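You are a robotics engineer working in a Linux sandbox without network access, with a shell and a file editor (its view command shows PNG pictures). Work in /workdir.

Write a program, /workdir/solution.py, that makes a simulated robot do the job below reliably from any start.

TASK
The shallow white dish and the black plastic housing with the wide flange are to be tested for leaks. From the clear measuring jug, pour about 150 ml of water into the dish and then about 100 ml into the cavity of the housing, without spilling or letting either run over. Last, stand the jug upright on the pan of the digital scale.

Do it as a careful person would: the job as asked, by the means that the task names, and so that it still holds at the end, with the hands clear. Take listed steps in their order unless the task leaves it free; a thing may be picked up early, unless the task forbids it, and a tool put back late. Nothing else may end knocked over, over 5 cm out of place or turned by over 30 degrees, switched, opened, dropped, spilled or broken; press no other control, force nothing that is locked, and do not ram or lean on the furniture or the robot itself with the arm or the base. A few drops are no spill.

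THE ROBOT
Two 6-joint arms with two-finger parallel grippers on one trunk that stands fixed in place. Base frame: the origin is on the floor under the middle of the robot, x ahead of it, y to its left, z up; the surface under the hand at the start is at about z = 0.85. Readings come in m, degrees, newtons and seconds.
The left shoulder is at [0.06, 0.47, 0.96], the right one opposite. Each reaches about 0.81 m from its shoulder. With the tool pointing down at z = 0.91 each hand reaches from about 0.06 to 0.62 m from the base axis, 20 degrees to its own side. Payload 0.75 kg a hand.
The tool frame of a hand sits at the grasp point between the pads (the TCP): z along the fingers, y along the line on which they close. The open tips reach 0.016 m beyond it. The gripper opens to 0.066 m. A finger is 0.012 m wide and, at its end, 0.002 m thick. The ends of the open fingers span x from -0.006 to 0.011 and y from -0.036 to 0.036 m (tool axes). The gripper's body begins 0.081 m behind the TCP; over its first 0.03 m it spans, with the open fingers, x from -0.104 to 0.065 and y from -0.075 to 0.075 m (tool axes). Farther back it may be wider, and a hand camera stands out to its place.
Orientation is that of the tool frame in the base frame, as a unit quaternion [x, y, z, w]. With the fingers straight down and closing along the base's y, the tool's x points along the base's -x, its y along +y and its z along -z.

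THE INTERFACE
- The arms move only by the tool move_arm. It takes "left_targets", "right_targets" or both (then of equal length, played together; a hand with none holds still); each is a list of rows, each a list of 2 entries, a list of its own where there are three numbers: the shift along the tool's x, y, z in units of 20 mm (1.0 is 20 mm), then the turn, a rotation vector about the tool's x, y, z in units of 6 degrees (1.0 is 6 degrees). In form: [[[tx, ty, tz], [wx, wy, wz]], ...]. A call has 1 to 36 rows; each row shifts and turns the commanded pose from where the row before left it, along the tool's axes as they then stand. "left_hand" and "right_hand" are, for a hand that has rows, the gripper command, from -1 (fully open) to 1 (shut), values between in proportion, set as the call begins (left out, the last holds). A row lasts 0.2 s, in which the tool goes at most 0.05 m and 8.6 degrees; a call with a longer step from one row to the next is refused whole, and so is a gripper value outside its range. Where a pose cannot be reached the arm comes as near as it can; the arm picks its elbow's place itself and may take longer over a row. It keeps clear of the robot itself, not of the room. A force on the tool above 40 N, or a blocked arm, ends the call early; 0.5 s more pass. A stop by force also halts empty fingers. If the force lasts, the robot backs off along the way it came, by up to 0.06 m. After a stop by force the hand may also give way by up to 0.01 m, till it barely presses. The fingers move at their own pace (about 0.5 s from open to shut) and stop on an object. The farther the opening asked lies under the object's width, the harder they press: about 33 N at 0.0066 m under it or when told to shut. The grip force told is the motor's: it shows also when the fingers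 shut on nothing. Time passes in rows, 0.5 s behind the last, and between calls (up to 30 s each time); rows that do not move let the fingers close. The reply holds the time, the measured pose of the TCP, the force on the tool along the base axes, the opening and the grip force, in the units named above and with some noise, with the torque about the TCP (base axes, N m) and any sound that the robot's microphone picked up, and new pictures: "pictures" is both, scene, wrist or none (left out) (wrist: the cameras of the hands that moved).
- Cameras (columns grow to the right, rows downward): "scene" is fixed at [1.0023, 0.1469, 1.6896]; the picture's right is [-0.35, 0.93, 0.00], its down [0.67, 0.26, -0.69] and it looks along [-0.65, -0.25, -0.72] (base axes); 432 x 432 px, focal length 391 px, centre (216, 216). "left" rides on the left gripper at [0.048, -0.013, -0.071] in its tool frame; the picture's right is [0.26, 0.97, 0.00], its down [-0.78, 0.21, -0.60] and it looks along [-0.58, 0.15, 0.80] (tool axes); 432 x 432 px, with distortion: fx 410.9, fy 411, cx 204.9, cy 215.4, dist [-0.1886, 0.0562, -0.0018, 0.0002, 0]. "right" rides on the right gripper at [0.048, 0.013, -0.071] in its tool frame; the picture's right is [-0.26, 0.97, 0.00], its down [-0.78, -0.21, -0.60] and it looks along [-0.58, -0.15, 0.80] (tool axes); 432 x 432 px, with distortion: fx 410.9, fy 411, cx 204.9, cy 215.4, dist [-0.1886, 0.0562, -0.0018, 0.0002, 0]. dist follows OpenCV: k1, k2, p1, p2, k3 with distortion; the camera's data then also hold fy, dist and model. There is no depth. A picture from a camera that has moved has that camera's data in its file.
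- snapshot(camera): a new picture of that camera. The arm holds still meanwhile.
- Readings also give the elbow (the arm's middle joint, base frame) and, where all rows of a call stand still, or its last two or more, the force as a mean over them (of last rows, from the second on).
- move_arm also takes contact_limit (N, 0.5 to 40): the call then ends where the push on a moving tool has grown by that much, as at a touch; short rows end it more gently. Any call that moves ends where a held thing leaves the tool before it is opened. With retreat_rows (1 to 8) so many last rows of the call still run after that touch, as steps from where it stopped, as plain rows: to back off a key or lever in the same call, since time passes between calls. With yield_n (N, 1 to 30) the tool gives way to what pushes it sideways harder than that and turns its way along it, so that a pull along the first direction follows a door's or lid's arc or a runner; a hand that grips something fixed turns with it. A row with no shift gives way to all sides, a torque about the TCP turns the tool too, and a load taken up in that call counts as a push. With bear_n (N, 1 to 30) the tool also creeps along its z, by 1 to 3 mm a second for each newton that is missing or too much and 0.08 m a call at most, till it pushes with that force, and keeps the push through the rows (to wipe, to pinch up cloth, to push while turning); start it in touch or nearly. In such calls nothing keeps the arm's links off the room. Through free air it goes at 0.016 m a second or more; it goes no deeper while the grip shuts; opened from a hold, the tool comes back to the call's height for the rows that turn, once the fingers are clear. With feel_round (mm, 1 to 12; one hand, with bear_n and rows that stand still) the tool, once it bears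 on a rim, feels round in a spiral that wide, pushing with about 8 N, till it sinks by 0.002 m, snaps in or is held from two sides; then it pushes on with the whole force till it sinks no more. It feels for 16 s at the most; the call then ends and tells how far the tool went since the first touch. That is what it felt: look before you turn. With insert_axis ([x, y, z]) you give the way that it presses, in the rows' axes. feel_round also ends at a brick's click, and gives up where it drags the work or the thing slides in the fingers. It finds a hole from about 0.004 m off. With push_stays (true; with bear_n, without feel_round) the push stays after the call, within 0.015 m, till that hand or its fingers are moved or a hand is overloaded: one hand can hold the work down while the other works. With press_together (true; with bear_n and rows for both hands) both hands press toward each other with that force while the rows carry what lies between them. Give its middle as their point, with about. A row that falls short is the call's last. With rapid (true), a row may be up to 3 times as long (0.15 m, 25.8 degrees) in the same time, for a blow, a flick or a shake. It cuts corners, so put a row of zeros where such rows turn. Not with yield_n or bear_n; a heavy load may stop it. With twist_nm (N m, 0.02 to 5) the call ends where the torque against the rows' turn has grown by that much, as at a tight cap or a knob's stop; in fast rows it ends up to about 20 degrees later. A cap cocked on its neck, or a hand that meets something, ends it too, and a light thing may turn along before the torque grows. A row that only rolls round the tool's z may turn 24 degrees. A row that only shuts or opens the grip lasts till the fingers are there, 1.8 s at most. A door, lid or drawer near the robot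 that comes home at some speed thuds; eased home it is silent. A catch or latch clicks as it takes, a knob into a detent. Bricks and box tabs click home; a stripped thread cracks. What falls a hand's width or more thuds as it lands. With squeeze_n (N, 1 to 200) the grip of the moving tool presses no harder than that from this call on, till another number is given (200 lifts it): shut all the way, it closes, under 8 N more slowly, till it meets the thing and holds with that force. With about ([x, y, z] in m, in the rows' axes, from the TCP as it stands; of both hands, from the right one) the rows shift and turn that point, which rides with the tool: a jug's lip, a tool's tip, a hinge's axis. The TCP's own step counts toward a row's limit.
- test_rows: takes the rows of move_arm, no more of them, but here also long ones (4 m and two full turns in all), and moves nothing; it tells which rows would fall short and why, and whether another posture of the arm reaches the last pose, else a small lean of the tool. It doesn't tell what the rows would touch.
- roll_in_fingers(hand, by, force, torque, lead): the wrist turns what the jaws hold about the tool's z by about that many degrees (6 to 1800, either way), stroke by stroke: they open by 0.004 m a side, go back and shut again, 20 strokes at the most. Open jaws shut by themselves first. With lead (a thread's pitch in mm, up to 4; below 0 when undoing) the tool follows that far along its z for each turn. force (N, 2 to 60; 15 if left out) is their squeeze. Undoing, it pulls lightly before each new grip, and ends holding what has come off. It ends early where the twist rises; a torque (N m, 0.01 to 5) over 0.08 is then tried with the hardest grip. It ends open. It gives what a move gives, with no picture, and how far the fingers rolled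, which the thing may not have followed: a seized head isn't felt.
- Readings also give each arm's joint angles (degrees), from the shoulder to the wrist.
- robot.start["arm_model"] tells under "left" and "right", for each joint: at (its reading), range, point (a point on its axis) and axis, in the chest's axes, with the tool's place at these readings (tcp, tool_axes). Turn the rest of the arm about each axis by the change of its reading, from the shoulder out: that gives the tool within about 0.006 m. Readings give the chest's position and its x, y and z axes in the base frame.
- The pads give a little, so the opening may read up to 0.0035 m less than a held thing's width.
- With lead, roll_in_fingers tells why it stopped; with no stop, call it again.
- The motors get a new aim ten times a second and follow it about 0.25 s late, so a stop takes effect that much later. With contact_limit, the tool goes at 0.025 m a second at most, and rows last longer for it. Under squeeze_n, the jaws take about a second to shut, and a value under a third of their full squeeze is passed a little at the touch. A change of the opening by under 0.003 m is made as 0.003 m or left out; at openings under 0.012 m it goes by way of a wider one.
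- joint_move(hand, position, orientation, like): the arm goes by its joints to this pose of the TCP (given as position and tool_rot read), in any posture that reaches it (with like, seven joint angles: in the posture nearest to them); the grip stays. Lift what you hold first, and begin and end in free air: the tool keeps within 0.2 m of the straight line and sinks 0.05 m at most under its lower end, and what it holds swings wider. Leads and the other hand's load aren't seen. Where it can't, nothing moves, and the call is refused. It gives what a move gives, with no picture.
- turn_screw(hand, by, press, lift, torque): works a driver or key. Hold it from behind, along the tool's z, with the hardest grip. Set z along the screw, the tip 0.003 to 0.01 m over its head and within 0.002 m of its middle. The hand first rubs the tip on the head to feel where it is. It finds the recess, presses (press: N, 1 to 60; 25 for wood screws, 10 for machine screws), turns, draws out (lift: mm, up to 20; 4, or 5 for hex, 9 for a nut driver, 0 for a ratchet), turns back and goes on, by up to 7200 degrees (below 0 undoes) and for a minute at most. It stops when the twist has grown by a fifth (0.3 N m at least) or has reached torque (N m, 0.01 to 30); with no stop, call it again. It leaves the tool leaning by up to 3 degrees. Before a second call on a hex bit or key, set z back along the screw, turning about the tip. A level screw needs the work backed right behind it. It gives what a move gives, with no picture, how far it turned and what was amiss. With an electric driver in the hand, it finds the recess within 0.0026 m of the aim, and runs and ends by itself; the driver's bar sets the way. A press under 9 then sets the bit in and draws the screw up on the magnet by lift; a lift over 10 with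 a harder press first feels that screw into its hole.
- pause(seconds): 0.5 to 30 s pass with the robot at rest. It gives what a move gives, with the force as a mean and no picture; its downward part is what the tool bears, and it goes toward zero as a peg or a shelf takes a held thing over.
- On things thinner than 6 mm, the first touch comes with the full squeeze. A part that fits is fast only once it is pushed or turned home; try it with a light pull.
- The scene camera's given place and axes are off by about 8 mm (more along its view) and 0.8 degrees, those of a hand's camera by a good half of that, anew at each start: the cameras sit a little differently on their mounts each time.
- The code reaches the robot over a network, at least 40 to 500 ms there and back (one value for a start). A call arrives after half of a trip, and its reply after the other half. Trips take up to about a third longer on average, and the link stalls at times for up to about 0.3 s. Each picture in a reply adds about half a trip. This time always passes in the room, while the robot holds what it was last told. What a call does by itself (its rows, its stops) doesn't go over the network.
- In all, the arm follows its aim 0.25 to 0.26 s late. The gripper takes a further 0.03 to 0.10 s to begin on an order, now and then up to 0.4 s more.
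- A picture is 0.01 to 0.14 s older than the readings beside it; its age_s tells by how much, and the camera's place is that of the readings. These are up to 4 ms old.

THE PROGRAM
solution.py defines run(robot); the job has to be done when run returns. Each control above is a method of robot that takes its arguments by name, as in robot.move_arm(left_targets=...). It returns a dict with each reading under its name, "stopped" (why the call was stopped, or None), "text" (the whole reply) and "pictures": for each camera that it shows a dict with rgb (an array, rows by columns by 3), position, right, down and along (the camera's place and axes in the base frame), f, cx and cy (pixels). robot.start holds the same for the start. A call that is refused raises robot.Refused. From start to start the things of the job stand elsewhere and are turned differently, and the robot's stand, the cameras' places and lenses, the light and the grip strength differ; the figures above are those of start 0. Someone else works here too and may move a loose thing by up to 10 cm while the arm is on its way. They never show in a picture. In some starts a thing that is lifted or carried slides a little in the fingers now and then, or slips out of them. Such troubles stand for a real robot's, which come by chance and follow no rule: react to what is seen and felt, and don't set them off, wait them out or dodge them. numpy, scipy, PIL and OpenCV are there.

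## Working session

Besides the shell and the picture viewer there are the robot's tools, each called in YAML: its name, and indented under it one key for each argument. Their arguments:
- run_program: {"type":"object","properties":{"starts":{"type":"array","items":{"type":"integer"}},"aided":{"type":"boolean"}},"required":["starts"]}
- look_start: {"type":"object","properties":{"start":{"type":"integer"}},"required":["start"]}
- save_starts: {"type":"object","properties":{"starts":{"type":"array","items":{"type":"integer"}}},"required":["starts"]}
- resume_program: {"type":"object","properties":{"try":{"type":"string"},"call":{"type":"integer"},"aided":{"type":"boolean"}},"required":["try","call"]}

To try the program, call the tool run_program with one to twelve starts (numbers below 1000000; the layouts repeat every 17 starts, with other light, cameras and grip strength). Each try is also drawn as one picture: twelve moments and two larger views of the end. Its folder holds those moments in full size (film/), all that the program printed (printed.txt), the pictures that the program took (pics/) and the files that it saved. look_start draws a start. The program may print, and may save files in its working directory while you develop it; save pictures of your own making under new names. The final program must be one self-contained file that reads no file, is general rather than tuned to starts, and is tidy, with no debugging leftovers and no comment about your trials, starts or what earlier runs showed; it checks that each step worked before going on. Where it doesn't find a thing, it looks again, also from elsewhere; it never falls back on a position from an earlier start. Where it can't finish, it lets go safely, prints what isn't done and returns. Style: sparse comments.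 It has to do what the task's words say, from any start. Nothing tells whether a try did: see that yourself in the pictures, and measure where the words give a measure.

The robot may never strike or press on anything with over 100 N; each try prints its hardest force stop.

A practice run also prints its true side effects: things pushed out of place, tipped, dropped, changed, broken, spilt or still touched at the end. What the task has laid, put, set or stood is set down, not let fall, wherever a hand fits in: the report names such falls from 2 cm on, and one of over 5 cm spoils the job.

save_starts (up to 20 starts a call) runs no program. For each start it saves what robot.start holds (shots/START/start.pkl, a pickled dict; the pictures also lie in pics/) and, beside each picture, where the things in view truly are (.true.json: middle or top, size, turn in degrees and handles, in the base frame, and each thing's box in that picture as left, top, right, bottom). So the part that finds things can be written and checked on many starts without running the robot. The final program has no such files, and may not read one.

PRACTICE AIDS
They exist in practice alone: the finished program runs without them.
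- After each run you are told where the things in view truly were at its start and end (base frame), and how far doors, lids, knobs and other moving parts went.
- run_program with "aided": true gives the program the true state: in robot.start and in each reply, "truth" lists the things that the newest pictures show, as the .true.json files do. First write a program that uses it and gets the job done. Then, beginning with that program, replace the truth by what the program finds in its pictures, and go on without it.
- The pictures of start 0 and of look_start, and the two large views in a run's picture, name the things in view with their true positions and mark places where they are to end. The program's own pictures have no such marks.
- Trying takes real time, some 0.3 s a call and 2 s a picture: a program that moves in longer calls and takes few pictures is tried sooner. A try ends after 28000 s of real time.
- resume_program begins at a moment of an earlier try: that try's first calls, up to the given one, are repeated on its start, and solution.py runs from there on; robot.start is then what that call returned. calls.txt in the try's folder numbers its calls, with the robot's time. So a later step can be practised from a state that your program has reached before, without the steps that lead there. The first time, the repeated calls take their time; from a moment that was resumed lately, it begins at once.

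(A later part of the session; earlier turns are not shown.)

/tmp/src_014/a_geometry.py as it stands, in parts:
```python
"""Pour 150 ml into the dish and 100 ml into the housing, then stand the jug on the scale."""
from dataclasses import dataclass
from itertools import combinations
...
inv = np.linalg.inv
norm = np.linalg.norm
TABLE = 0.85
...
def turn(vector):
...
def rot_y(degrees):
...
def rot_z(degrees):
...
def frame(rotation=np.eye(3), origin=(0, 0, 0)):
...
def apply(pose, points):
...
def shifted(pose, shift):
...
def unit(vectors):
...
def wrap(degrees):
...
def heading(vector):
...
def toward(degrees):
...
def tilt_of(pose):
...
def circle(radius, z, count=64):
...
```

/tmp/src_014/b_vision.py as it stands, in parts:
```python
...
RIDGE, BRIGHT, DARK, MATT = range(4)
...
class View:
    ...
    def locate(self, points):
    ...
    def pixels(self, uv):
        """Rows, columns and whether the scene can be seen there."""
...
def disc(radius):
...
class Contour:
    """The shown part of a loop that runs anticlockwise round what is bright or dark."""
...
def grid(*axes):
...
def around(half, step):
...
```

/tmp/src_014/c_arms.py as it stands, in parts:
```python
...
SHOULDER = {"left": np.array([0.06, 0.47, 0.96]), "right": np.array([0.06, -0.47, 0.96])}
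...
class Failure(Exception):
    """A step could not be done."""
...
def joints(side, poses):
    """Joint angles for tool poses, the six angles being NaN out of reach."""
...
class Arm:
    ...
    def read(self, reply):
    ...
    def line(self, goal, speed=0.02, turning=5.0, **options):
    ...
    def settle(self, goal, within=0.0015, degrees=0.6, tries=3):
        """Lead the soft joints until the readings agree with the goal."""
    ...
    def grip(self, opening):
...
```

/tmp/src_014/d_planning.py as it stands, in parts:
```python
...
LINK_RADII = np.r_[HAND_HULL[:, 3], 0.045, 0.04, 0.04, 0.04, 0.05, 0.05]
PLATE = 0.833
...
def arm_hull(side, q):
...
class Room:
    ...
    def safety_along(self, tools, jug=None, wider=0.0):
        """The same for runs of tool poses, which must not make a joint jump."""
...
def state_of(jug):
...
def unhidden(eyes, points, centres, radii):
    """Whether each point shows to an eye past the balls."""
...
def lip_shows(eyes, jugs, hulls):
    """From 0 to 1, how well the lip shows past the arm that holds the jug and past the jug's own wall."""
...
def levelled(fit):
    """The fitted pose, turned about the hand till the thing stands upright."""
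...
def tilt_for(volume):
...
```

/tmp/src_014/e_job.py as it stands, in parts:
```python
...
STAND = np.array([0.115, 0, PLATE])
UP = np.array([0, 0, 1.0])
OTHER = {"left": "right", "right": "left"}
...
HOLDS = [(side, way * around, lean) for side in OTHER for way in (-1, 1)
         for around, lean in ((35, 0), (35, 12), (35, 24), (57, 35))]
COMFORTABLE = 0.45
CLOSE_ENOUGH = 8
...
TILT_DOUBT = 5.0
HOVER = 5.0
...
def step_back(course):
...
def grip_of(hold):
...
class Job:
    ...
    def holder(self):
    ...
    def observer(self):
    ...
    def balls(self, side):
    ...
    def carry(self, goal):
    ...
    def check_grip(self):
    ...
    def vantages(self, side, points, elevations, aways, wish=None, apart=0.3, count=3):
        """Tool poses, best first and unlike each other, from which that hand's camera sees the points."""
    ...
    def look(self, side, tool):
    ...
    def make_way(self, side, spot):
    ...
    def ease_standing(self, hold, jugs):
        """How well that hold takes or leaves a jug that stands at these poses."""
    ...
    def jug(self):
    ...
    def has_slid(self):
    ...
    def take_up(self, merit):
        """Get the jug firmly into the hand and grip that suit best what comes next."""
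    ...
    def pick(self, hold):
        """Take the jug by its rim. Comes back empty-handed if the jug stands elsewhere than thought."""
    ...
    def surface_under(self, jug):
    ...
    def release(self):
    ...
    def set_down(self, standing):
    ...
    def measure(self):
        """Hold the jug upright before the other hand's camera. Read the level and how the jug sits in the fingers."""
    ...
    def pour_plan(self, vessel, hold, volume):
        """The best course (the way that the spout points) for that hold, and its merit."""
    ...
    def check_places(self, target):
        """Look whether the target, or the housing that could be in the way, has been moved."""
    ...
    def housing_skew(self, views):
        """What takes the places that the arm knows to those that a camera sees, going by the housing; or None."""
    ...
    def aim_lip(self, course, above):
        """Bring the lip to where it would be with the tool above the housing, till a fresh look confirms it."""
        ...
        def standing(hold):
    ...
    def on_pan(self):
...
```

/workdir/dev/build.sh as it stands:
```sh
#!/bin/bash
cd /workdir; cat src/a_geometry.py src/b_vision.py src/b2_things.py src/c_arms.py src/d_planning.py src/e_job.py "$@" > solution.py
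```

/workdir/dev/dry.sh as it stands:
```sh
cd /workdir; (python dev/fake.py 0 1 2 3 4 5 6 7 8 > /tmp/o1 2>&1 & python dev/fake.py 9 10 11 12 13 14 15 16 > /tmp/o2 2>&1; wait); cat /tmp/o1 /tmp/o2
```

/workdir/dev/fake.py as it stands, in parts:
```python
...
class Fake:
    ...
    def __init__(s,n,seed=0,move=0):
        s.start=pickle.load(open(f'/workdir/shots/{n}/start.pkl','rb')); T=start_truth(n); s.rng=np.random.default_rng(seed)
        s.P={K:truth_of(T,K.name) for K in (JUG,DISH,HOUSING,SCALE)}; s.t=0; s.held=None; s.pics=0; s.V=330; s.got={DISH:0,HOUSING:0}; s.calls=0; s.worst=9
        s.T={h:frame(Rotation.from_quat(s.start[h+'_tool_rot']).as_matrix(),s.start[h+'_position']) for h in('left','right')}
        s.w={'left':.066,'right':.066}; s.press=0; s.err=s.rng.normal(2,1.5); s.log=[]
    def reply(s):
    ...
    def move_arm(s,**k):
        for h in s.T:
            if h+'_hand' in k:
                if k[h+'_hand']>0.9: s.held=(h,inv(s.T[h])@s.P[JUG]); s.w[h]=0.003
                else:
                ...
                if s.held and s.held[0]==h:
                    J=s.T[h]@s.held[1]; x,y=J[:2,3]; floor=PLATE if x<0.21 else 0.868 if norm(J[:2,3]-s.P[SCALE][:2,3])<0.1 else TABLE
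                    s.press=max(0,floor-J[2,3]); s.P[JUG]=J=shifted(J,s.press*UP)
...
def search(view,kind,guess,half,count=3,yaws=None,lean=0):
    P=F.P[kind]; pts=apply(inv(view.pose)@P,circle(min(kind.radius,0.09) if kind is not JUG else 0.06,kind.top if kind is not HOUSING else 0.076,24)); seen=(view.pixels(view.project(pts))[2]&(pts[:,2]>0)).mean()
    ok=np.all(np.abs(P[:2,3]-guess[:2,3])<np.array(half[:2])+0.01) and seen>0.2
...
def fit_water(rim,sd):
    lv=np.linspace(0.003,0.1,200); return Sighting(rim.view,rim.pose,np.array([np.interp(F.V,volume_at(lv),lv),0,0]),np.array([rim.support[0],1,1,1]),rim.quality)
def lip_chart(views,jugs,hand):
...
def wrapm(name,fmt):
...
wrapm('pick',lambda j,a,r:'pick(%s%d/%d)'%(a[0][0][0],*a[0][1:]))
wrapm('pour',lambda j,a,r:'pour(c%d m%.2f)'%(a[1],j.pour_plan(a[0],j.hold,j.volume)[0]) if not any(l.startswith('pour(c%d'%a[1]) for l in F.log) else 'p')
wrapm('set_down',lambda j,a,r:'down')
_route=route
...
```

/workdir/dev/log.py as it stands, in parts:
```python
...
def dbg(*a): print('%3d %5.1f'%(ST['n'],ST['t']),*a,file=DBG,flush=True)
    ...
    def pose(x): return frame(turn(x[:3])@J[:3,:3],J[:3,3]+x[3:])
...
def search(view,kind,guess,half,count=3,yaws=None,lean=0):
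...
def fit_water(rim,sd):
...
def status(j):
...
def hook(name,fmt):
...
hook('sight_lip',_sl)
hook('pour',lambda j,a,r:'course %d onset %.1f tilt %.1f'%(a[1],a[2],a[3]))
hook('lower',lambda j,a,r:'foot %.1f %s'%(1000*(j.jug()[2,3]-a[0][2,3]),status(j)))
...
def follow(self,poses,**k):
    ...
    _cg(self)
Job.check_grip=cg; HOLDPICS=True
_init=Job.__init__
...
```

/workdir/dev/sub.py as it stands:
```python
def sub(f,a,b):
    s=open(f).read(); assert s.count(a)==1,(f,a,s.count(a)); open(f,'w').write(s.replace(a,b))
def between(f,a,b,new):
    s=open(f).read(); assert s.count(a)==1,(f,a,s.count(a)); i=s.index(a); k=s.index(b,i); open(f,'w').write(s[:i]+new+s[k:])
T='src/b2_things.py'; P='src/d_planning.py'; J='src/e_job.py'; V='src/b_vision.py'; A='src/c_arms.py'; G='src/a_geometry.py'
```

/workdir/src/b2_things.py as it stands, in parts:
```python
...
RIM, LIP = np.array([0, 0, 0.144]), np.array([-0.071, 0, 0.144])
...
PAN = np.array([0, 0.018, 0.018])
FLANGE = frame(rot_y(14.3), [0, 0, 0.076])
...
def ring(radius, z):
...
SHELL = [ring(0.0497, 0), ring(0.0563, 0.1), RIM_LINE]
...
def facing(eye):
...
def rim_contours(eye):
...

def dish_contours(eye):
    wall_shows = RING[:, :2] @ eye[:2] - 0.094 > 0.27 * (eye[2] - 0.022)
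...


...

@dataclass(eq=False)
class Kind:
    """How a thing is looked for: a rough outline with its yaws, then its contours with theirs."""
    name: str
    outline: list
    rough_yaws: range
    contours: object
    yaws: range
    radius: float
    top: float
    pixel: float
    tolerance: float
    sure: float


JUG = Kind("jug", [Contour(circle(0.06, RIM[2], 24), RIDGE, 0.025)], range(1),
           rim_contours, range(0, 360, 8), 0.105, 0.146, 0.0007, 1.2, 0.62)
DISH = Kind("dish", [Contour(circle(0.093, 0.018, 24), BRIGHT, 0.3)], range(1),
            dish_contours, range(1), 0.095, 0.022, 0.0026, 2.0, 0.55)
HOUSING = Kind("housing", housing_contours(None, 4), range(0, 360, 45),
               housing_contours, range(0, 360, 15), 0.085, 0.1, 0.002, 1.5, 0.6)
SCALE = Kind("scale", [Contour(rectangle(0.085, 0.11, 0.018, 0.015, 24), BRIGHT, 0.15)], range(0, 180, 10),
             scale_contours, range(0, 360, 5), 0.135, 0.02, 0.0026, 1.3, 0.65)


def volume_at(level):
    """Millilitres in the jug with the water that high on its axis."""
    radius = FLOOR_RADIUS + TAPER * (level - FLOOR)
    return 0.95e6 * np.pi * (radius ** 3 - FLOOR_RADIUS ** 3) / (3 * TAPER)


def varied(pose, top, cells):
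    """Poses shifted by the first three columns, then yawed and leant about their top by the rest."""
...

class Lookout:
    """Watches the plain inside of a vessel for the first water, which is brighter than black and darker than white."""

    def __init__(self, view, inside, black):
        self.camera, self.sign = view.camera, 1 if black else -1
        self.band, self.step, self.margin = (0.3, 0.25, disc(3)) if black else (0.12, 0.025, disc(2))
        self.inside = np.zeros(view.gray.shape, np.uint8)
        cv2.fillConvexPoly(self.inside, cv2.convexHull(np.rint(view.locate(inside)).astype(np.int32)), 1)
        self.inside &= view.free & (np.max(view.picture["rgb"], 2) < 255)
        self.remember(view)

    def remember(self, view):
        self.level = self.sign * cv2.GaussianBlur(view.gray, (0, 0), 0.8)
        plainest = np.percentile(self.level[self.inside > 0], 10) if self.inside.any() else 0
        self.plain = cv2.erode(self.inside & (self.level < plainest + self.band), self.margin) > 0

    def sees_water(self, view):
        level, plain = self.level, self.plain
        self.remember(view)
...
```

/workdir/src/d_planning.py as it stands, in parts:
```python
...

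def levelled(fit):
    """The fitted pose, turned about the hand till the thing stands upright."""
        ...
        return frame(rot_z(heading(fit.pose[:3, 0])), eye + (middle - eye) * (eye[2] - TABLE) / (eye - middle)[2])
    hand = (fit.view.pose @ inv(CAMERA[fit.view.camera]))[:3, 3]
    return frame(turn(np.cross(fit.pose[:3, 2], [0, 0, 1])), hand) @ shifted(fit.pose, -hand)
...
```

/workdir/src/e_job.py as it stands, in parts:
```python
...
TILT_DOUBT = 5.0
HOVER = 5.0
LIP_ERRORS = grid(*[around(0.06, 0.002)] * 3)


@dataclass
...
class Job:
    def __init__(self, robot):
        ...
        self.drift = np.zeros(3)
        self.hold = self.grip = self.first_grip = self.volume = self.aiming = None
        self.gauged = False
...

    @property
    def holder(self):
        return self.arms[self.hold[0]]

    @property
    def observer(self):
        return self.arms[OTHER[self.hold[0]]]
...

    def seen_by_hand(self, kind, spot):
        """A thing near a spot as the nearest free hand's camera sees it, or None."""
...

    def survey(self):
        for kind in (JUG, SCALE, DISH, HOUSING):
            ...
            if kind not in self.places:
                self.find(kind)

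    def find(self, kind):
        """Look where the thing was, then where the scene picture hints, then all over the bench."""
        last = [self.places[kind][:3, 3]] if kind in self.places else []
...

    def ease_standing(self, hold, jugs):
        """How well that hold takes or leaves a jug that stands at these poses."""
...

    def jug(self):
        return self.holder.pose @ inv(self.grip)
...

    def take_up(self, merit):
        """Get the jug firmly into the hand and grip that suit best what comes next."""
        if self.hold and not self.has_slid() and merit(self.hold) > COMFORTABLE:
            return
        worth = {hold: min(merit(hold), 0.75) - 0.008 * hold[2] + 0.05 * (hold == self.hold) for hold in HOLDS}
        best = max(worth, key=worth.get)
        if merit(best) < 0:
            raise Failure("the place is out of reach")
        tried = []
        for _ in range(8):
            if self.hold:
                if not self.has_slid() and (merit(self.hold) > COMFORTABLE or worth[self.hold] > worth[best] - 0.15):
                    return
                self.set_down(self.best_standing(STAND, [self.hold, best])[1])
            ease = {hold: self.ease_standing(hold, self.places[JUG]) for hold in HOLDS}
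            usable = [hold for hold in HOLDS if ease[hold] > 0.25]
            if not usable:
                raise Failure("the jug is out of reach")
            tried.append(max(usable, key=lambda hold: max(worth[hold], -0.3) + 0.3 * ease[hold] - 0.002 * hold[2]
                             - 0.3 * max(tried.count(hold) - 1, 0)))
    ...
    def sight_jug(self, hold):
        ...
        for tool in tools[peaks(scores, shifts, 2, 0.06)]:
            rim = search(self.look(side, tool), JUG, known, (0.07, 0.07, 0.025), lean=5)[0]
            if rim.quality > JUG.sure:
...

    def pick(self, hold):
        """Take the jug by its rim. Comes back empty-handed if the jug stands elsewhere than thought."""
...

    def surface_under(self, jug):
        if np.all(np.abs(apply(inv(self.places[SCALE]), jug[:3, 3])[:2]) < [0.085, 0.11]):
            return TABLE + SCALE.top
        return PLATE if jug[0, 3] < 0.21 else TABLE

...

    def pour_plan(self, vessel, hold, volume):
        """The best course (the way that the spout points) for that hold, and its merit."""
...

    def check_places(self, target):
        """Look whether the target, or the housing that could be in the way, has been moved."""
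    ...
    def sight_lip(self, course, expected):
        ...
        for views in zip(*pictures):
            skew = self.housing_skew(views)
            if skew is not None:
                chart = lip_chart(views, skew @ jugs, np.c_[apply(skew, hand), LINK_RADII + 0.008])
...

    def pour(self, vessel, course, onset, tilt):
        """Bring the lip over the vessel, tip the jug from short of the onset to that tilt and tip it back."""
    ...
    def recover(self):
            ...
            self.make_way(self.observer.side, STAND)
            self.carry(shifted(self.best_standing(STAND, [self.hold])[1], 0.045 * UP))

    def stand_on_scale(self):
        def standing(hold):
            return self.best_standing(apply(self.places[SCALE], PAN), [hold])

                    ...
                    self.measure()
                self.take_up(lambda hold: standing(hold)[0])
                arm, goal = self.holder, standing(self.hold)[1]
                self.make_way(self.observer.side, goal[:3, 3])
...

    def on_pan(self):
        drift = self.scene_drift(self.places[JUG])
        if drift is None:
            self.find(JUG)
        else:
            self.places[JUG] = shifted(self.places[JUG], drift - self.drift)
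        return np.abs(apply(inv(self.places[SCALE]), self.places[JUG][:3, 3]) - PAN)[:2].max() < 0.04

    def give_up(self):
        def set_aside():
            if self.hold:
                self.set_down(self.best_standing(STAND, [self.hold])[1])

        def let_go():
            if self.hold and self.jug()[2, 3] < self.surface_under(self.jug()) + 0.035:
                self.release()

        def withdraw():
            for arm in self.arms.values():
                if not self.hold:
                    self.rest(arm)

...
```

View /tmp/a.png

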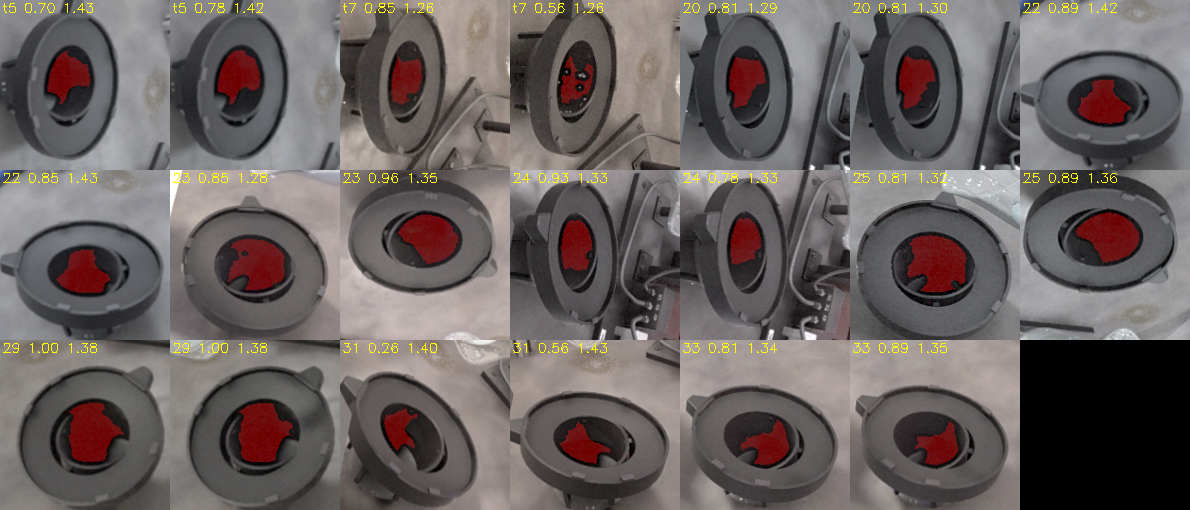

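```bash
cd /workdir; cat > /tmp/ed1.py <<'E'
exec(open('dev/sub.py').read())
# ---- things
between(T,"class Lookout:","    def sees_water",'''class Lookout:
    """Watches the plain inside of a vessel for the first water, which is brighter than black and darker than white."""

    def __init__(self, view, inside, black):
        self.camera, self.sign = view.camera, 1 if black else -1
        self.band, self.step, self.margin = (0.55, 0.4, disc(3)) if black else (0.12, 0.028, disc(2))
        self.inside = np.zeros(view.gray.shape, np.uint8)
        cv2.fillConvexPoly(self.inside, cv2.convexHull(np.rint(view.locate(inside)).astype(np.int32)), 1)
        self.inside &= view.free & (np.max(view.picture["rgb"], 2) < 255)
        self.remember(view)

    def remember(self, view):
        self.level = self.sign * cv2.GaussianBlur(view.gray, (0, 0), 0.8)
        plainest = np.percentile(np.r_[self.level[self.inside > 0], np.inf], 10, method="lower")
        plain = self.level < min(plainest + self.band, np.median(self.level) - 0.5)
        self.plain = cv2.erode(self.inside & plain, self.margin) > 0

''')
sub(T,'''def dish_contours(eye):''','''def weighed_contours(eye):
    return rim_contours(eye) + [Contour(SHELL[0], DARK, 0.05, facing(eye) > -0.2)]


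def dish_contours(eye):''')
sub(T,'''DISH = Kind(''','''WEIGHED = replace(JUG, outline=JUG.outline + [Contour(SHELL[0][::4], DARK, 0.05)], contours=weighed_contours,
                  pixel=0.001, tolerance=1.5, sure=0.5)
DISH = Kind(''')
sub(G,"import dataclass","import dataclass, replace")
# ---- planning
between(P,"def levelled(fit):","    hand = (fit",'''def levelled(fit, surface=TABLE):
    """The fitted pose, turned about the hand till the thing stands upright."""
    if fit.view.camera == "scene":
        eye, middle = fit.view.pose[:3, 3], fit.pose[:3, 3]
        return frame(rot_z(heading(fit.pose[:3, 0])), eye + (middle - eye) * (eye[2] - surface) / (eye - middle)[2])
''')
s=open(P).read(); s=s[:s.index("@dataclass\nclass Vessel")]+'''@dataclass
class Vessel:
    """A thing to pour into: the lip stays lead short of its mouth, the jug's wall clear above its top."""
    kind: Kind
    amount: float
    lead: float
    overhang: float
    clear: float
    leeways: tuple
    headroom: float
    pace: float

    def poses(self, mouth, course, tilts):
        tilts = np.asarray(tilts, float)
        sin, cos = np.sin(np.radians(tilts)), np.cos(np.radians(tilts))
        dip = np.maximum(LIP[2] * cos - 0.02 * sin, 0.01) * np.minimum(self.overhang / (LIP[2] * sin), 1)
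        lip = mouth - self.lead * toward(course) + np.multiply.outer(self.kind.top + self.clear + dip, [0, 0, 1])
        rotation = rot_z(course + 180) @ rot_y(-tilts)
        return frame(rotation, lip - rotation @ LIP)


@dataclass
class Plan:
    """The spot to pour at and the course, the way that the spout points."""
    mouth: np.ndarray
    course: float
    merit: float


VESSELS = (Vessel(DISH, 150, 0.0, 0.2, 0.028, (0, 0.015, 0.03, 0.04), 0.0, 0.4),
           Vessel(HOUSING, 100, 0.012, 0.075, 0.012, (0,), 0.03, 0.25))
'''; open(P,'w').write(s)
# ---- job
sub(J,"HOVER = 5.0\n","HOVER = 5.0\n# The first water shows this many degrees before the tilt at which the level would stay.\nFIRST_DROPS = 0.6\n")
sub(J,"self.volume = self.aiming = None","self.volume = self.aiming = self.skew = self.home = None")
between(J,"    def seen_by_hand(self","    def survey",'''    def settled(self, view, kind, guess, half):
        """The place of a thing that a hand's camera shows near a guess, standing on what is under it; or None."""
        for fit in search(view, kind, guess, half, lean=5 * (kind.name == JUG.name)):
            found = fit.quality > kind.sure
            if kind is JUG and fit.quality > 0.5:
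                whole = fit_water(fit, 0)
                found = fit.quality + whole.support[1:].mean() > 1.05
                fit = whole if whole.support.min() > 0.4 else fit
            place = levelled(fit)
            height = place[2, 3] - (self.surface_under(place) if kind.name == JUG.name else TABLE)
            if found and abs(height) < (0.019 if kind is JUG else 0.035):
                return shifted(place, (np.clip(height, -0.005, 0.005) * (kind is JUG) - height) * UP)
        return None

    def seen_by_hand(self, kind, spot):
        """A thing near a spot as the nearest free hand's camera sees it, or None."""
        side = min(self.free_sides, key=lambda side: norm(spot - SHOULDER[side]))
        if not self.hold:
            self.make_way(OTHER[side], spot)
        points = spot + np.vstack([circle(0.06, 0, 8), circle(kind.radius, kind.top, 12)])
        for tool in self.vantages(side, points, (55, 45, 65), (0.35, 0.41))[:2]:
            place = self.settled(self.look(side, tool), kind, frame(origin=spot), (0.15, 0.15, 0.03))
            if place is not None:
                return place
        return None

''')
sub(J,'''                self.find(kind)

    def find''','''                self.find(kind)
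        self.home = self.places[JUG][:3, 3]

    def find''')
between(J,"    def take_up(self","            ease = {hold",'''    def take_up(self, merit):
        """Get the jug firmly into the hand and grip that suit best what comes next."""
        def suits(enough):
            return self.hold and not self.has_slid() and merit(self.hold[0], self.grip) > enough

        if suits(COMFORTABLE):
            return
        merits = {hold: merit(hold[0], grip_of(hold)) for hold in HOLDS}
        worth = {hold: min(merits[hold], 0.65) - 0.006 * hold[2] + 0.05 * (hold == self.hold) for hold in HOLDS}
        best = max(worth, key=worth.get)
        if merits[best] < 0.05:
            raise Failure("the place is out of reach")
        tried = []
        for _ in range(8):
            if suits(np.clip(merits[best] - 0.25, 0.04, COMFORTABLE)):
                return
            if self.hold:
                self.set_down(self.best_standing(STAND, [self.hold, best])[1])
''')
between(J,"            rim = search(self.look(side, tool), JUG, known","    def pick(",'''            place = self.settled(self.look(side, tool), JUG, known, (0.07, 0.07, 0.025))
            if place is not None:
                self.places[JUG] = place
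                return True
        return False

''')
between(J,"    def surface_under(self","        return PLATE if",'''    def surface_under(self, jug):
        if SCALE in self.places and np.all(np.abs(apply(inv(self.places[SCALE]), jug[:3, 3])[:2]) < [0.085, 0.11]):
            return TABLE + SCALE.top
''')
between(J,"    def pour_plan(self","    def check_places",'''    def pour_plan(self, vessel, side, grip, volume, former=None):
        """The best way to pour from that volume with that grip. A wide vessel is poured into on its near side."""
        place = self.places[vessel.kind][:3, 3]
        tilts = np.linspace(tilt_for(volume) - TILT_DOUBT - HOVER, tilt_for(volume - vessel.amount) + TILT_DOUBT, 7)
        courses, leeways = grid(np.arange(0, 360, 10.0), vessel.leeways).T
        inward, ways = unit((SHOULDER[side] - place) * [1, 1, 0]), toward(courses)
        mouths = place + leeways[:, None] * (inward - np.minimum(ways @ inward, 0)[:, None] * ways)
        jugs = np.array([vessel.poses(mouth, course, tilts) for mouth, course in zip(mouths, courses)])
        if vessel.kind is HOUSING:
            backed = shifted(jugs[:, 0], step_back(courses) + vessel.headroom * UP)
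            jugs = np.concatenate([backed[:, None], jugs], 1)
        q = joints(side, jugs @ grip)
        safety = self.room(side, bare=True).safety_along(jugs @ grip, shifted(jugs, 0.02 * UP))
        merit = np.minimum(safety.min(1), 0.8) - np.maximum(np.nan_to_num(np.ptp(q, axis=1).max(1)) - 40, 0) / 200
        if vessel.kind is HOUSING:
            watchers = place + 0.29 * toward(heading(SHOULDER[OTHER[side]] - place) + np.array([-25, 0, 25])) + 0.33 * UP
            hulls = arm_hull(side, np.nan_to_num(q))
            for eyes in (watchers, [self.first_picture.pose[:3, 3]]):
                merit -= 0.5 * (1 - np.max([lip_shows(eye, jugs, hulls).mean(1) for eye in eyes], 0))
        change = np.abs(wrap(courses - former.course)) if former else 0
        index = np.argmax(merit + 0.3 * safety.mean(1) - 5 * leeways - np.minimum(change, 40) / 200)
        return Plan(mouths[index], courses[index], merit[index] - 3 * leeways[index])

''')
sub(J,'''            skew = self.housing_skew(views)
            if skew is not None:''','''            skew = self.skew = self.housing_skew(views)
            if skew is not None:''')
between(J,"    def pour(self","    def stand_on_scale",'''    def lookout(self, vessel, plan):
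        """A watch on the vessel, or None if no camera has a clear view of where the water will come."""
        place, black = self.places[vessel.kind], vessel.kind is HOUSING
        if black:
            if self.skew is None:
                return None
            view, skew, inside = self.view(self.observer.side), self.skew, apply(place @ FLANGE, ring(0.04, -0.005))
            path = plan.mouth + grid([-0.01, 0, 0.01], [-0.01, 0, 0.01], [0.05, 0.06, 0.07])
        else:
            view, skew, inside = self.view("scene"), frame(origin=self.drift), apply(place, ring(0.085, 0))
            path = plan.mouth + grid(around(0.03, 0.015), around(0.03, 0.015), [0]) + 0.015 * toward(plan.course)
        lookout, path = Lookout(view, apply(skew, inside), black), apply(skew, path)
        hand = apply(skew, self.balls(self.holder.side)[:, :3])
        shown = lookout.plain[view.pixels(view.locate(path))[:2]] & unhidden(view.pose[:3, 3], path, hand, LINK_RADII)
        return lookout if shown.mean() > 0.35 else None

    def pour(self, vessel, plan, goal, lag, watch):
        """Tip the jug over the vessel till goal is left in it, and back. It trails its read tilt by lag at least."""
        arm, onset = self.holder, tilt_for(self.volume)
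        hover = onset + lag - HOVER

        def tools(tilts):
            return shifted(vessel.poses(plan.mouth, plan.course, tilts), -self.aiming) @ self.grip

        above = shifted(tools(hover), vessel.headroom * UP)
        self.carry(above @ inv(self.grip))
        self.check_places(vessel.kind)
        if vessel.kind is HOUSING:
            self.aim_lip(plan.course, shifted(above, self.aiming))
        arm.line(arm.aim @ inv(arm.pose) @ tools(hover), 0.012, 3.0)
        arm.settle(tools(hover), 0.002, 1.0, 2)
        self.check_grip()
        lead, asked, self.gauged = arm.aim @ inv(arm.pose), onset + lag - 1.5, False
        try:
            arm.follow(lead @ tools(np.linspace(hover, asked, 5)))
            lookout = watch and self.lookout(vessel, plan)
            last = onset + max(lag, TILT_DOUBT) + 5 if vessel.kind is HOUSING else tilt_for(goal) + lag - 0.5
            while lookout and asked < last:
                before, asked = tilt_of(self.jug()), asked + 0.5
                arm.follow([lead @ tools(asked)])
                if lookout.sees_water(self.view(lookout.camera)):
                    lag = max(lag, (before + tilt_of(self.jug())) / 2 + FIRST_DROPS - onset)
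                    break
            for caution in (0.4, 0, 0, 0):
                short = tilt_for(goal) + lag - tilt_of(self.jug()) - caution
                if short > 0.2:
                    asked += short
                    arm.follow(lead @ tools(np.linspace(asked - short, asked, int(short / vessel.pace) + 2)[1:]))
            arm.follow([arm.aim] * 12)
            return arm.pose
        finally:
            reached = min(tilt_of(inv(lead) @ arm.aim @ inv(self.grip)), asked)
            arm.follow(lead @ tools(np.r_[np.arange(reached, hover, -2.0), [hover] * 2]))

    def fill(self, vessel):
        """Pour in steps that do not overshoot, learning from each level how far the jug trails its read tilt."""
        first = hold = None
        shaken, pours = False, 0
        for _ in range(22):
            try:
                if shaken:
                    self.recover()
                    self.find(vessel.kind)
                    hold, shaken = None, False
                if self.hold and not self.gauged:
                    self.measure()
                if first and self.gauged and first - self.volume > vessel.amount - CLOSE_ENOUGH - min(pours, 5):
                    print(f"{vessel.kind.name}: {first - self.volume:.0f} ml")
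                    return
                self.take_up(lambda *way: self.pour_plan(vessel, *way, first or self.volume or 330).merit)
                if not self.gauged:
                    continue
                first = first or self.volume
                if first < vessel.amount:
                    raise Failure("there is too little water")
                if hold != self.hold:
                    hold, lag, plan, self.aiming = self.hold, -TILT_DOUBT, None, np.zeros(3)
                former, plan, before = plan, self.pour_plan(vessel, hold[0], self.grip, first, plan), self.grip
                if former:
                    lag = max(lag - abs(wrap(plan.course - former.course)) / 15, -TILT_DOUBT)
                watch = vessel.kind is HOUSING or first - self.volume < CLOSE_ENOUGH
                top = self.pour(vessel, plan, first - vessel.amount, lag, watch)
                pours += 1
                self.measure()
                reached = min(tilt_of(top @ inv(self.grip)), tilt_of(top @ inv(before)))
                lag = max(lag, reached - tilt_for(self.volume))
            except Setback as setback:
                print(f"again: {setback}")
                shaken = True
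        raise Failure("too many attempts")

    def recover(self):
        """Bring the jug back upright over the stand, or open a hand that has lost it."""
        if self.hold and not 0.0012 < self.holder.width < 0.009:
            self.release()
        if self.hold:
            arm, self.gauged = self.holder, False
            away = 0.01 * UP + 0.008 * unit((SHOULDER[arm.side] - arm.aim[:3, 3]) * [1, 1, 0])
            arm.follow(shifted(arm.aim, np.outer([1, 2, 3, 3.7, 4], away)))
            self.make_way(self.observer.side, STAND)
            self.carry(shifted(self.best_standing(STAND, [self.hold])[1], 0.045 * UP))

''')
between(J,"    def ease_standing(self","    def jug(self)",'''    def ease_standing(self, side, grip, jugs):
        """How well that hand and grip take or leave a jug that stands at these poses."""
        room, lifted = self.room(side, bare=True), shifted(jugs, 0.065 * UP)
        return np.minimum(room.safety(joints(side, jugs @ grip)), room.safety(joints(side, lifted @ grip), lifted))

    def best_standing(self, spot, *ways):
        """The turn of the jug on a spot that suits all these hands and grips, and how well it does."""
        yaws = np.arange(0, 360, 10.0)
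        jugs = frame(rot_z(yaws), spot)
        ease = np.min([self.ease_standing(*way, jugs) for way in ways], 0)
        turning = np.abs(wrap(yaws - state_of(self.jug())[3])) if self.hold else 0
        index = np.argmax(ease - turning / 1000)
        return ease[index], jugs[index]

''')
sub(J,'''    @property
    def free_sides''','''    @property
    def way(self):
        return self.hold[0], self.grip

    @property
    def free_sides''')
sub(J,"merit(self.hold[0], self.grip) > enough","merit(*self.way) > enough")
sub(J,"self.pour_plan(vessel, hold[0], self.grip, first, plan)","self.pour_plan(vessel, *self.way, first, plan)")
sub(J,"self.best_standing(STAND, [self.hold, best])","self.best_standing(STAND, self.way, (best[0], grip_of(best)))")
sub(J,"self.ease_standing(hold, self.places[JUG])","self.ease_standing(hold[0], grip_of(hold), self.places[JUG])")
sub(J,"self.carry(shifted(self.best_standing(STAND, [self.hold])[1]","self.carry(shifted(self.best_standing(STAND, self.way)[1]")
sub(J,'''        def standing(hold):
            return self.best_standing(apply(self.places[SCALE], PAN), [hold])''','''        def standing(*way):
            return self.best_standing(apply(self.places[SCALE], PAN), way)''')
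sub(J,"lambda hold: standing(hold)[0]","lambda *way: standing(*way)[0]")
sub(J,"standing(self.hold)[1]","standing(*self.way)[1]")
between(J,"    def on_pan(self","        def let_go",'''    def on_pan(self):
        left = self.places[JUG]
        fit = search(self.view("scene"), WEIGHED, shifted(left, self.drift), (0.03, 0.03, 0), 2, range(-16, 17, 8))[0]
        if fit.quality > WEIGHED.sure:
            place = shifted(levelled(fit, left[2, 3]), -self.drift)
        else:
            place = self.seen_by_hand(WEIGHED, left[:3, 3])
        if place is None:
            self.find(JUG)
        else:
            self.places[JUG] = frame(left[:3, :3], place[:3, 3])
        return np.abs(apply(inv(self.places[SCALE]), self.places[JUG][:3, 3]) - PAN)[:2].max() < 0.04

    def give_up(self):
        def set_aside():
            if self.hold:
                spots = (self.home, apply(self.places[SCALE], PAN), STAND)
                standings = [self.best_standing(spot, self.way) for spot in spots]
                self.set_down(max(standings, key=lambda standing: min(standing[0], 0.2))[1])

''')
# ---- dev
L='dev/log.py'
sub(L,"HOLDPICS=True","HOLDPICS=False")
sub(L,"hook('pour',lambda j,a,r:'course %d onset %.1f tilt %.1f'%(a[1],a[2],a[3]))",'''_pour=Job.pour
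def pour(j,*a):
    dbg('plan course %d off %s merit %.2f onset %.1f goal %.1f lag %.1f'%(a[1].course,1000*(a[1].mouth-j.places[a[0].kind][:3,3])[:2],a[1].merit,tilt_for(j.volume),tilt_for(a[2]),a[3])); return _pour(j,*a)
Job.pour=pour
hook('lookout',lambda j,a,r:'%s'%(r and r.plain.sum()))
_sw=Lookout.sees_water
def sw(L,v):
    level,plain=L.level,L.plain; r=_sw(L,v); rise=L.level-cv2.dilate(level,disc(1))-np.median(L.level-level); j=ST['job']
    dbg('   watch' if not r else ' WATER','%.2f'%tilt_of(j.jug()),np.sum(plain&(rise>L.step)),plain.sum(),'%.3f'%(np.sort(rise[plain])[-5] if plain.sum()>5 else 0),status(j)[:60] if r else ''); return r
Lookout.sees_water=sw''')
F='dev/fake.py'
sub(F,"P=F.P[kind]; pts","kind=JUG if kind is WEIGHED else kind; P=F.P[kind]; pts")
between(F,"wrapm('pour'","wrapm('set_down'",'''wrapm('pour',lambda j,a,r:'pour(c%d m%.2f l%d q%d)'%(a[1].course,a[1].merit,1000*norm(a[1].mouth-j.places[a[0].kind][:3,3]),F.q3)+(setattr(F,'q3',99) or ''))
class Lookout:
    def __init__(s,view,inside,black): s.camera=view.camera; s.plain=np.ones((432,432),bool); s.V=F.V
    def sees_water(s,view): return F.V<s.V-0.01
''')
sub(F,"s.log=[]","s.log=[]; s.q3=99")
sub(F,"                    J=s.T[h]@s.held[1];","                    s.q3=min(s.q3,q[2]); J=s.T[h]@s.held[1];")
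sub(F,"s.held=(h,inv(s.T[h])@s.P[JUG])","s.held=(h,frame(turn(np.radians(s.rng.normal(0,[3.5,2,5]))))@inv(s.T[h])@s.P[JUG])")
sub(F,"np.array([np.interp(F.V,volume_at(lv),lv),0,0])","np.array([np.interp(F.V,volume_at(lv),lv),*(-rim.pose[2,:2]/rim.pose[2,2])])")
E
python /tmp/ed1.py && sh dev/dry.sh
```

```text
0 pick(r35/24) pour(c310 m0.71 l29 q62) down pick(l35/0) s:0.9/f0.3/e46 r:1.0/f1.0/e34 pour(c250 m0.63 l0 q63) down pick(r-35/0) | dish: 161 ml housing: 107 ml Done. | t 288 pics 68 calls 184 cpu 3
1 pick(r-35/0) pour(c160 m0.75 l15 q60) pour(c160 m0.75 l15 q58) down pick(l35/0) s:0.7/f0.4/e51 r:1.0/f1.0/e34 pour(c240 m0.55 l0 q58) down pick(r-35/0) | dish: 164 ml housing: 109 ml Done. | t 332 pics 78 calls 208 cpu 4
2 pick(r35/0) down pick(r35/0) pour(c270 m0.47 l30 q53) down pick(l35/0) s:0.9/f0.3/e40 r:1.0/f1.0/e34 pour(c230 m0.63 l0 q55) down pick(r-35/0) | dish: 160 ml housing: 106 ml Done. | t 341 pics 74 calls 210 cpu 4
3 pick(r-35/0) [look/measure -0.01@0] pour(c160 m0.74 l15 q55) pour(c160 m0.74 l15 q56) down pick(l35/0) s:0.5/f0.1/e62 r:1.0/f0.9/e34 pour(c240 m0.37 l0 q58) down pick(r-35/0) | dish: 164 ml housing: 108 ml Done. | t 354 pics 92 calls 235 cpu 4
4 pick(r-35/12) pour(c110 m0.68 l39 q66) down pick(l35/0) s:1.0/f0.4/e36 r:1.0/f0.9/e34 pour(c250 m0.78 l0 q58) down pick(r-35/0) | dish: 164 ml housing: 109 ml Done. | t 285 pics 64 calls 176 cpu 3
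5 pick(r-35/12) pour(c150 m0.71 l29 q64) down pick(l35/0) s:1.0/f0.5/e35 r:1.0/f0.9/e34 pour(c250 m0.71 l0 q58) down pick(r-35/0) | dish: 160 ml housing: 106 ml Done. | t 281 pics 62 calls 174 cpu 3
6 pick(r-35/12) pour(c150 m0.68 l39 q57) pour(c150 m0.68 l39 q59) down pick(l35/0) s:0.7/f0.2/e51 r:1.0/f1.0/e34 pour(c230 m0.46 l0 q58) down pick(r-35/0) | dish: 163 ml housing: 108 ml Done. | t 330 pics 82 calls 216 cpu 4
7 pick(r-35/24) pour(c130 m0.68 l39 q59) down pick(l35/12) s:1.0/f0.6/e29 r:1.0/f0.9/e26 pour(c260 m0.63 l0 q58) down pick(r-35/0) | dish: 165 ml housing: 109 ml Done. | t 291 pics 68 calls 185 cpu 3
8 pick(r35/0) pour(c270 m0.71 l30 q66) down pick(l35/0) s:0.9/f0.2/e46 r:1.0/f1.0/e34 pour(c240 m0.58 l0 q59) down pick(r-35/0) | dish: 158 ml housing: 105 ml Done. | t 289 pics 56 calls 162 cpu 3
9 pick(r-35/24) pour(c140 m0.68 l40 q58) down pick(l35/0) s:0.6/f0.3/e56 r:1.0/f1.0/e26 pour(c250 m0.49 l0 q58) down pick(r-35/0) | dish: 160 ml housing: 106 ml Done. | t 280 pics 62 calls 172 cpu 3
10 pick(r35/24) [look/measure -0.92@0] pour(c300 m0.63 l40 q62) down pick(l35/0) s:1.0/f0.3/e39 r:1.0/f1.0/e34 pour(c240 m0.68 l0 q63) down pick(r-35/0) | dish: 159 ml housing: 106 ml Done. | t 284 pics 60 calls 169 cpu 3
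11 pick(r-35/0) [look/measure -1.29@0] pour(c150 m0.73 l14 q55) down pick(l35/12) s:0.9/f0.4/e51 r:1.0/f1.0/e26 pour(c240 m0.56 l0 q53) down pick(r-35/0) | dish: 164 ml housing: 109 ml Done. | t 287 pics 68 calls 184 cpu 3
12 pick(r-35/12) pour(c140 m0.68 l39 q59) down pick(l35/0) s:1.0/f0.3/e29 r:1.0/f1.0/e34 pour(c240 m0.72 l0 q59) down pick(l35/0) | dish: 156 ml housing: 105 ml Done. | t 279 pics 66 calls 179 cpu 3
13 pick(r-35/12) pour(c140 m0.71 l29 q56) pour(c140 m0.71 l29 q56) down pick(l35/0) s:0.5/f0.0/e58 r:1.0/f0.9/e34 pour(c210 m0.36 l0 q58) down pick(l35/0) | dish: 161 ml housing: 107 ml Done. | t 369 pics 98 calls 247 cpu 4
14 pick(r-57/35) pour(c110 m0.60 l29 q70) pour(c110 m0.60 l29 q70) down pick(l35/0) s:1.0/f0.3/e34 r:1.0/f1.0/e34 pour(c250 m0.68 l0 q67) down pick(r-35/0) | dish: 164 ml housing: 109 ml Done. | t 332 pics 80 calls 212 cpu 4
15 pick(r57/35) pour(c320 m0.68 l39 q56) pour(c320 m0.68 l39 q57) down pick(l35/0) s:1.0/f0.6/e38 r:1.0/f1.0/e27 pour(c210 m0.77 l0 q58) | dish: 150 ml housing: 107 ml Done. | t 251 pics 46 calls 136 cpu 3
16 pick(r35/0) pour(c290 m0.68 l40 q62) down pick(l35/12) s:0.9/f0.6/e41 r:0.8/f1.0/e26 pour(c230 m0.56 l0 q57) [measure/fill 0.11@0] down pick(r-35/0) | dish: 163 ml housing: 108 ml Done. | t 283 pics 64 calls 176 cpu 3
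```

```bash
cd /workdir; python - <<'E'
exec(open('dev/sub.py').read())
sub(J,'''        index = np.argmax(merit + 0.3 * safety.mean(1) - 5 * leeways - np.minimum(change, 40) / 200)
        return Plan(mouths[index], courses[index], merit[index] - 3 * leeways[index])''','''        index = np.argmax(merit + 0.2 * safety.mean(1) - 10 * leeways - np.minimum(change, 40) / 200)
        return Plan(mouths[index], courses[index], merit[index] - 4 * leeways[index])''')
sub(J,"min(merits[hold], 0.65) - 0.006","min(merits[hold], 0.75) - 0.006")
E
sh dev/dry.sh | sed 's/ down pick(l.*|\(.*\)|.*/\1/'; sh dev/build.sh dev/log.py
```

```text
0 pick(r35/24) pour(c310 m0.63 l14 q56) dish: 161 ml housing: 107 ml Done. 
1 pick(r-35/0) pour(c160 m0.73 l15 q60) pour(c160 m0.73 l15 q58) dish: 164 ml housing: 109 ml Done. 
2 pick(r35/0) down pick(r35/0) down pick(r35/0) down pick(r35/0) down pick(r35/0) down pick(r35/0) down pick(r35/0) pour(c290 m0.48 l40 q53) dish: 160 ml housing: 106 ml Done. 
3 pick(r-35/0) [look/measure -0.01@0] pour(c160 m0.73 l15 q55) pour(c160 m0.73 l15 q56) dish: 164 ml housing: 108 ml Done. 
4 pick(r-35/24) pour(c100 m0.74 l14 q62) dish: 164 ml housing: 109 ml Done. 
5 pick(r-35/12) pour(c150 m0.70 l15 q58) dish: 160 ml housing: 106 ml Done. 
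6 pick(r-35/12) pour(c150 m0.64 l39 q57) pour(c150 m0.64 l39 q59) dish: 163 ml housing: 108 ml Done. 
7 pick(r-35/24) pour(c130 m0.64 l39 q59) dish: 165 ml housing: 109 ml Done. 
8 pick(r35/0) pour(c270 m0.68 l30 q66) dish: 158 ml housing: 105 ml Done. 
9 pick(r-35/24) pour(c140 m0.64 l40 q58) dish: 160 ml housing: 106 ml Done. 
10 pick(r35/24) [look/measure -0.92@0] pour(c300 m0.59 l40 q62) dish: 159 ml housing: 106 ml Done. 
11 pick(r-35/0) [look/measure -1.29@0] pour(c150 m0.72 l14 q55) dish: 164 ml housing: 109 ml Done. 
12 pick(r35/12) pour(c290 m0.74 l15 q55) dish: 156 ml housing: 105 ml Done. 
13 pick(r-35/12) pour(c140 m0.68 l29 q56) pour(c140 m0.68 l29 q56) dish: 161 ml housing: 107 ml Done. 
14 pick(r-57/35) pour(c110 m0.55 l14 q64) pour(c100 m0.58 l14 q53) dish: 161 ml housing: 109 ml Done. 
15 pick(r57/35) pour(c320 m0.64 l39 q56) pour(c320 m0.64 l39 q57) dish: 150 ml housing: 107 ml Done. 
16 pick(r-35/12) pour(c110 m0.68 l29 q66) dish: 163 ml housing: 108 ml Done. 
```

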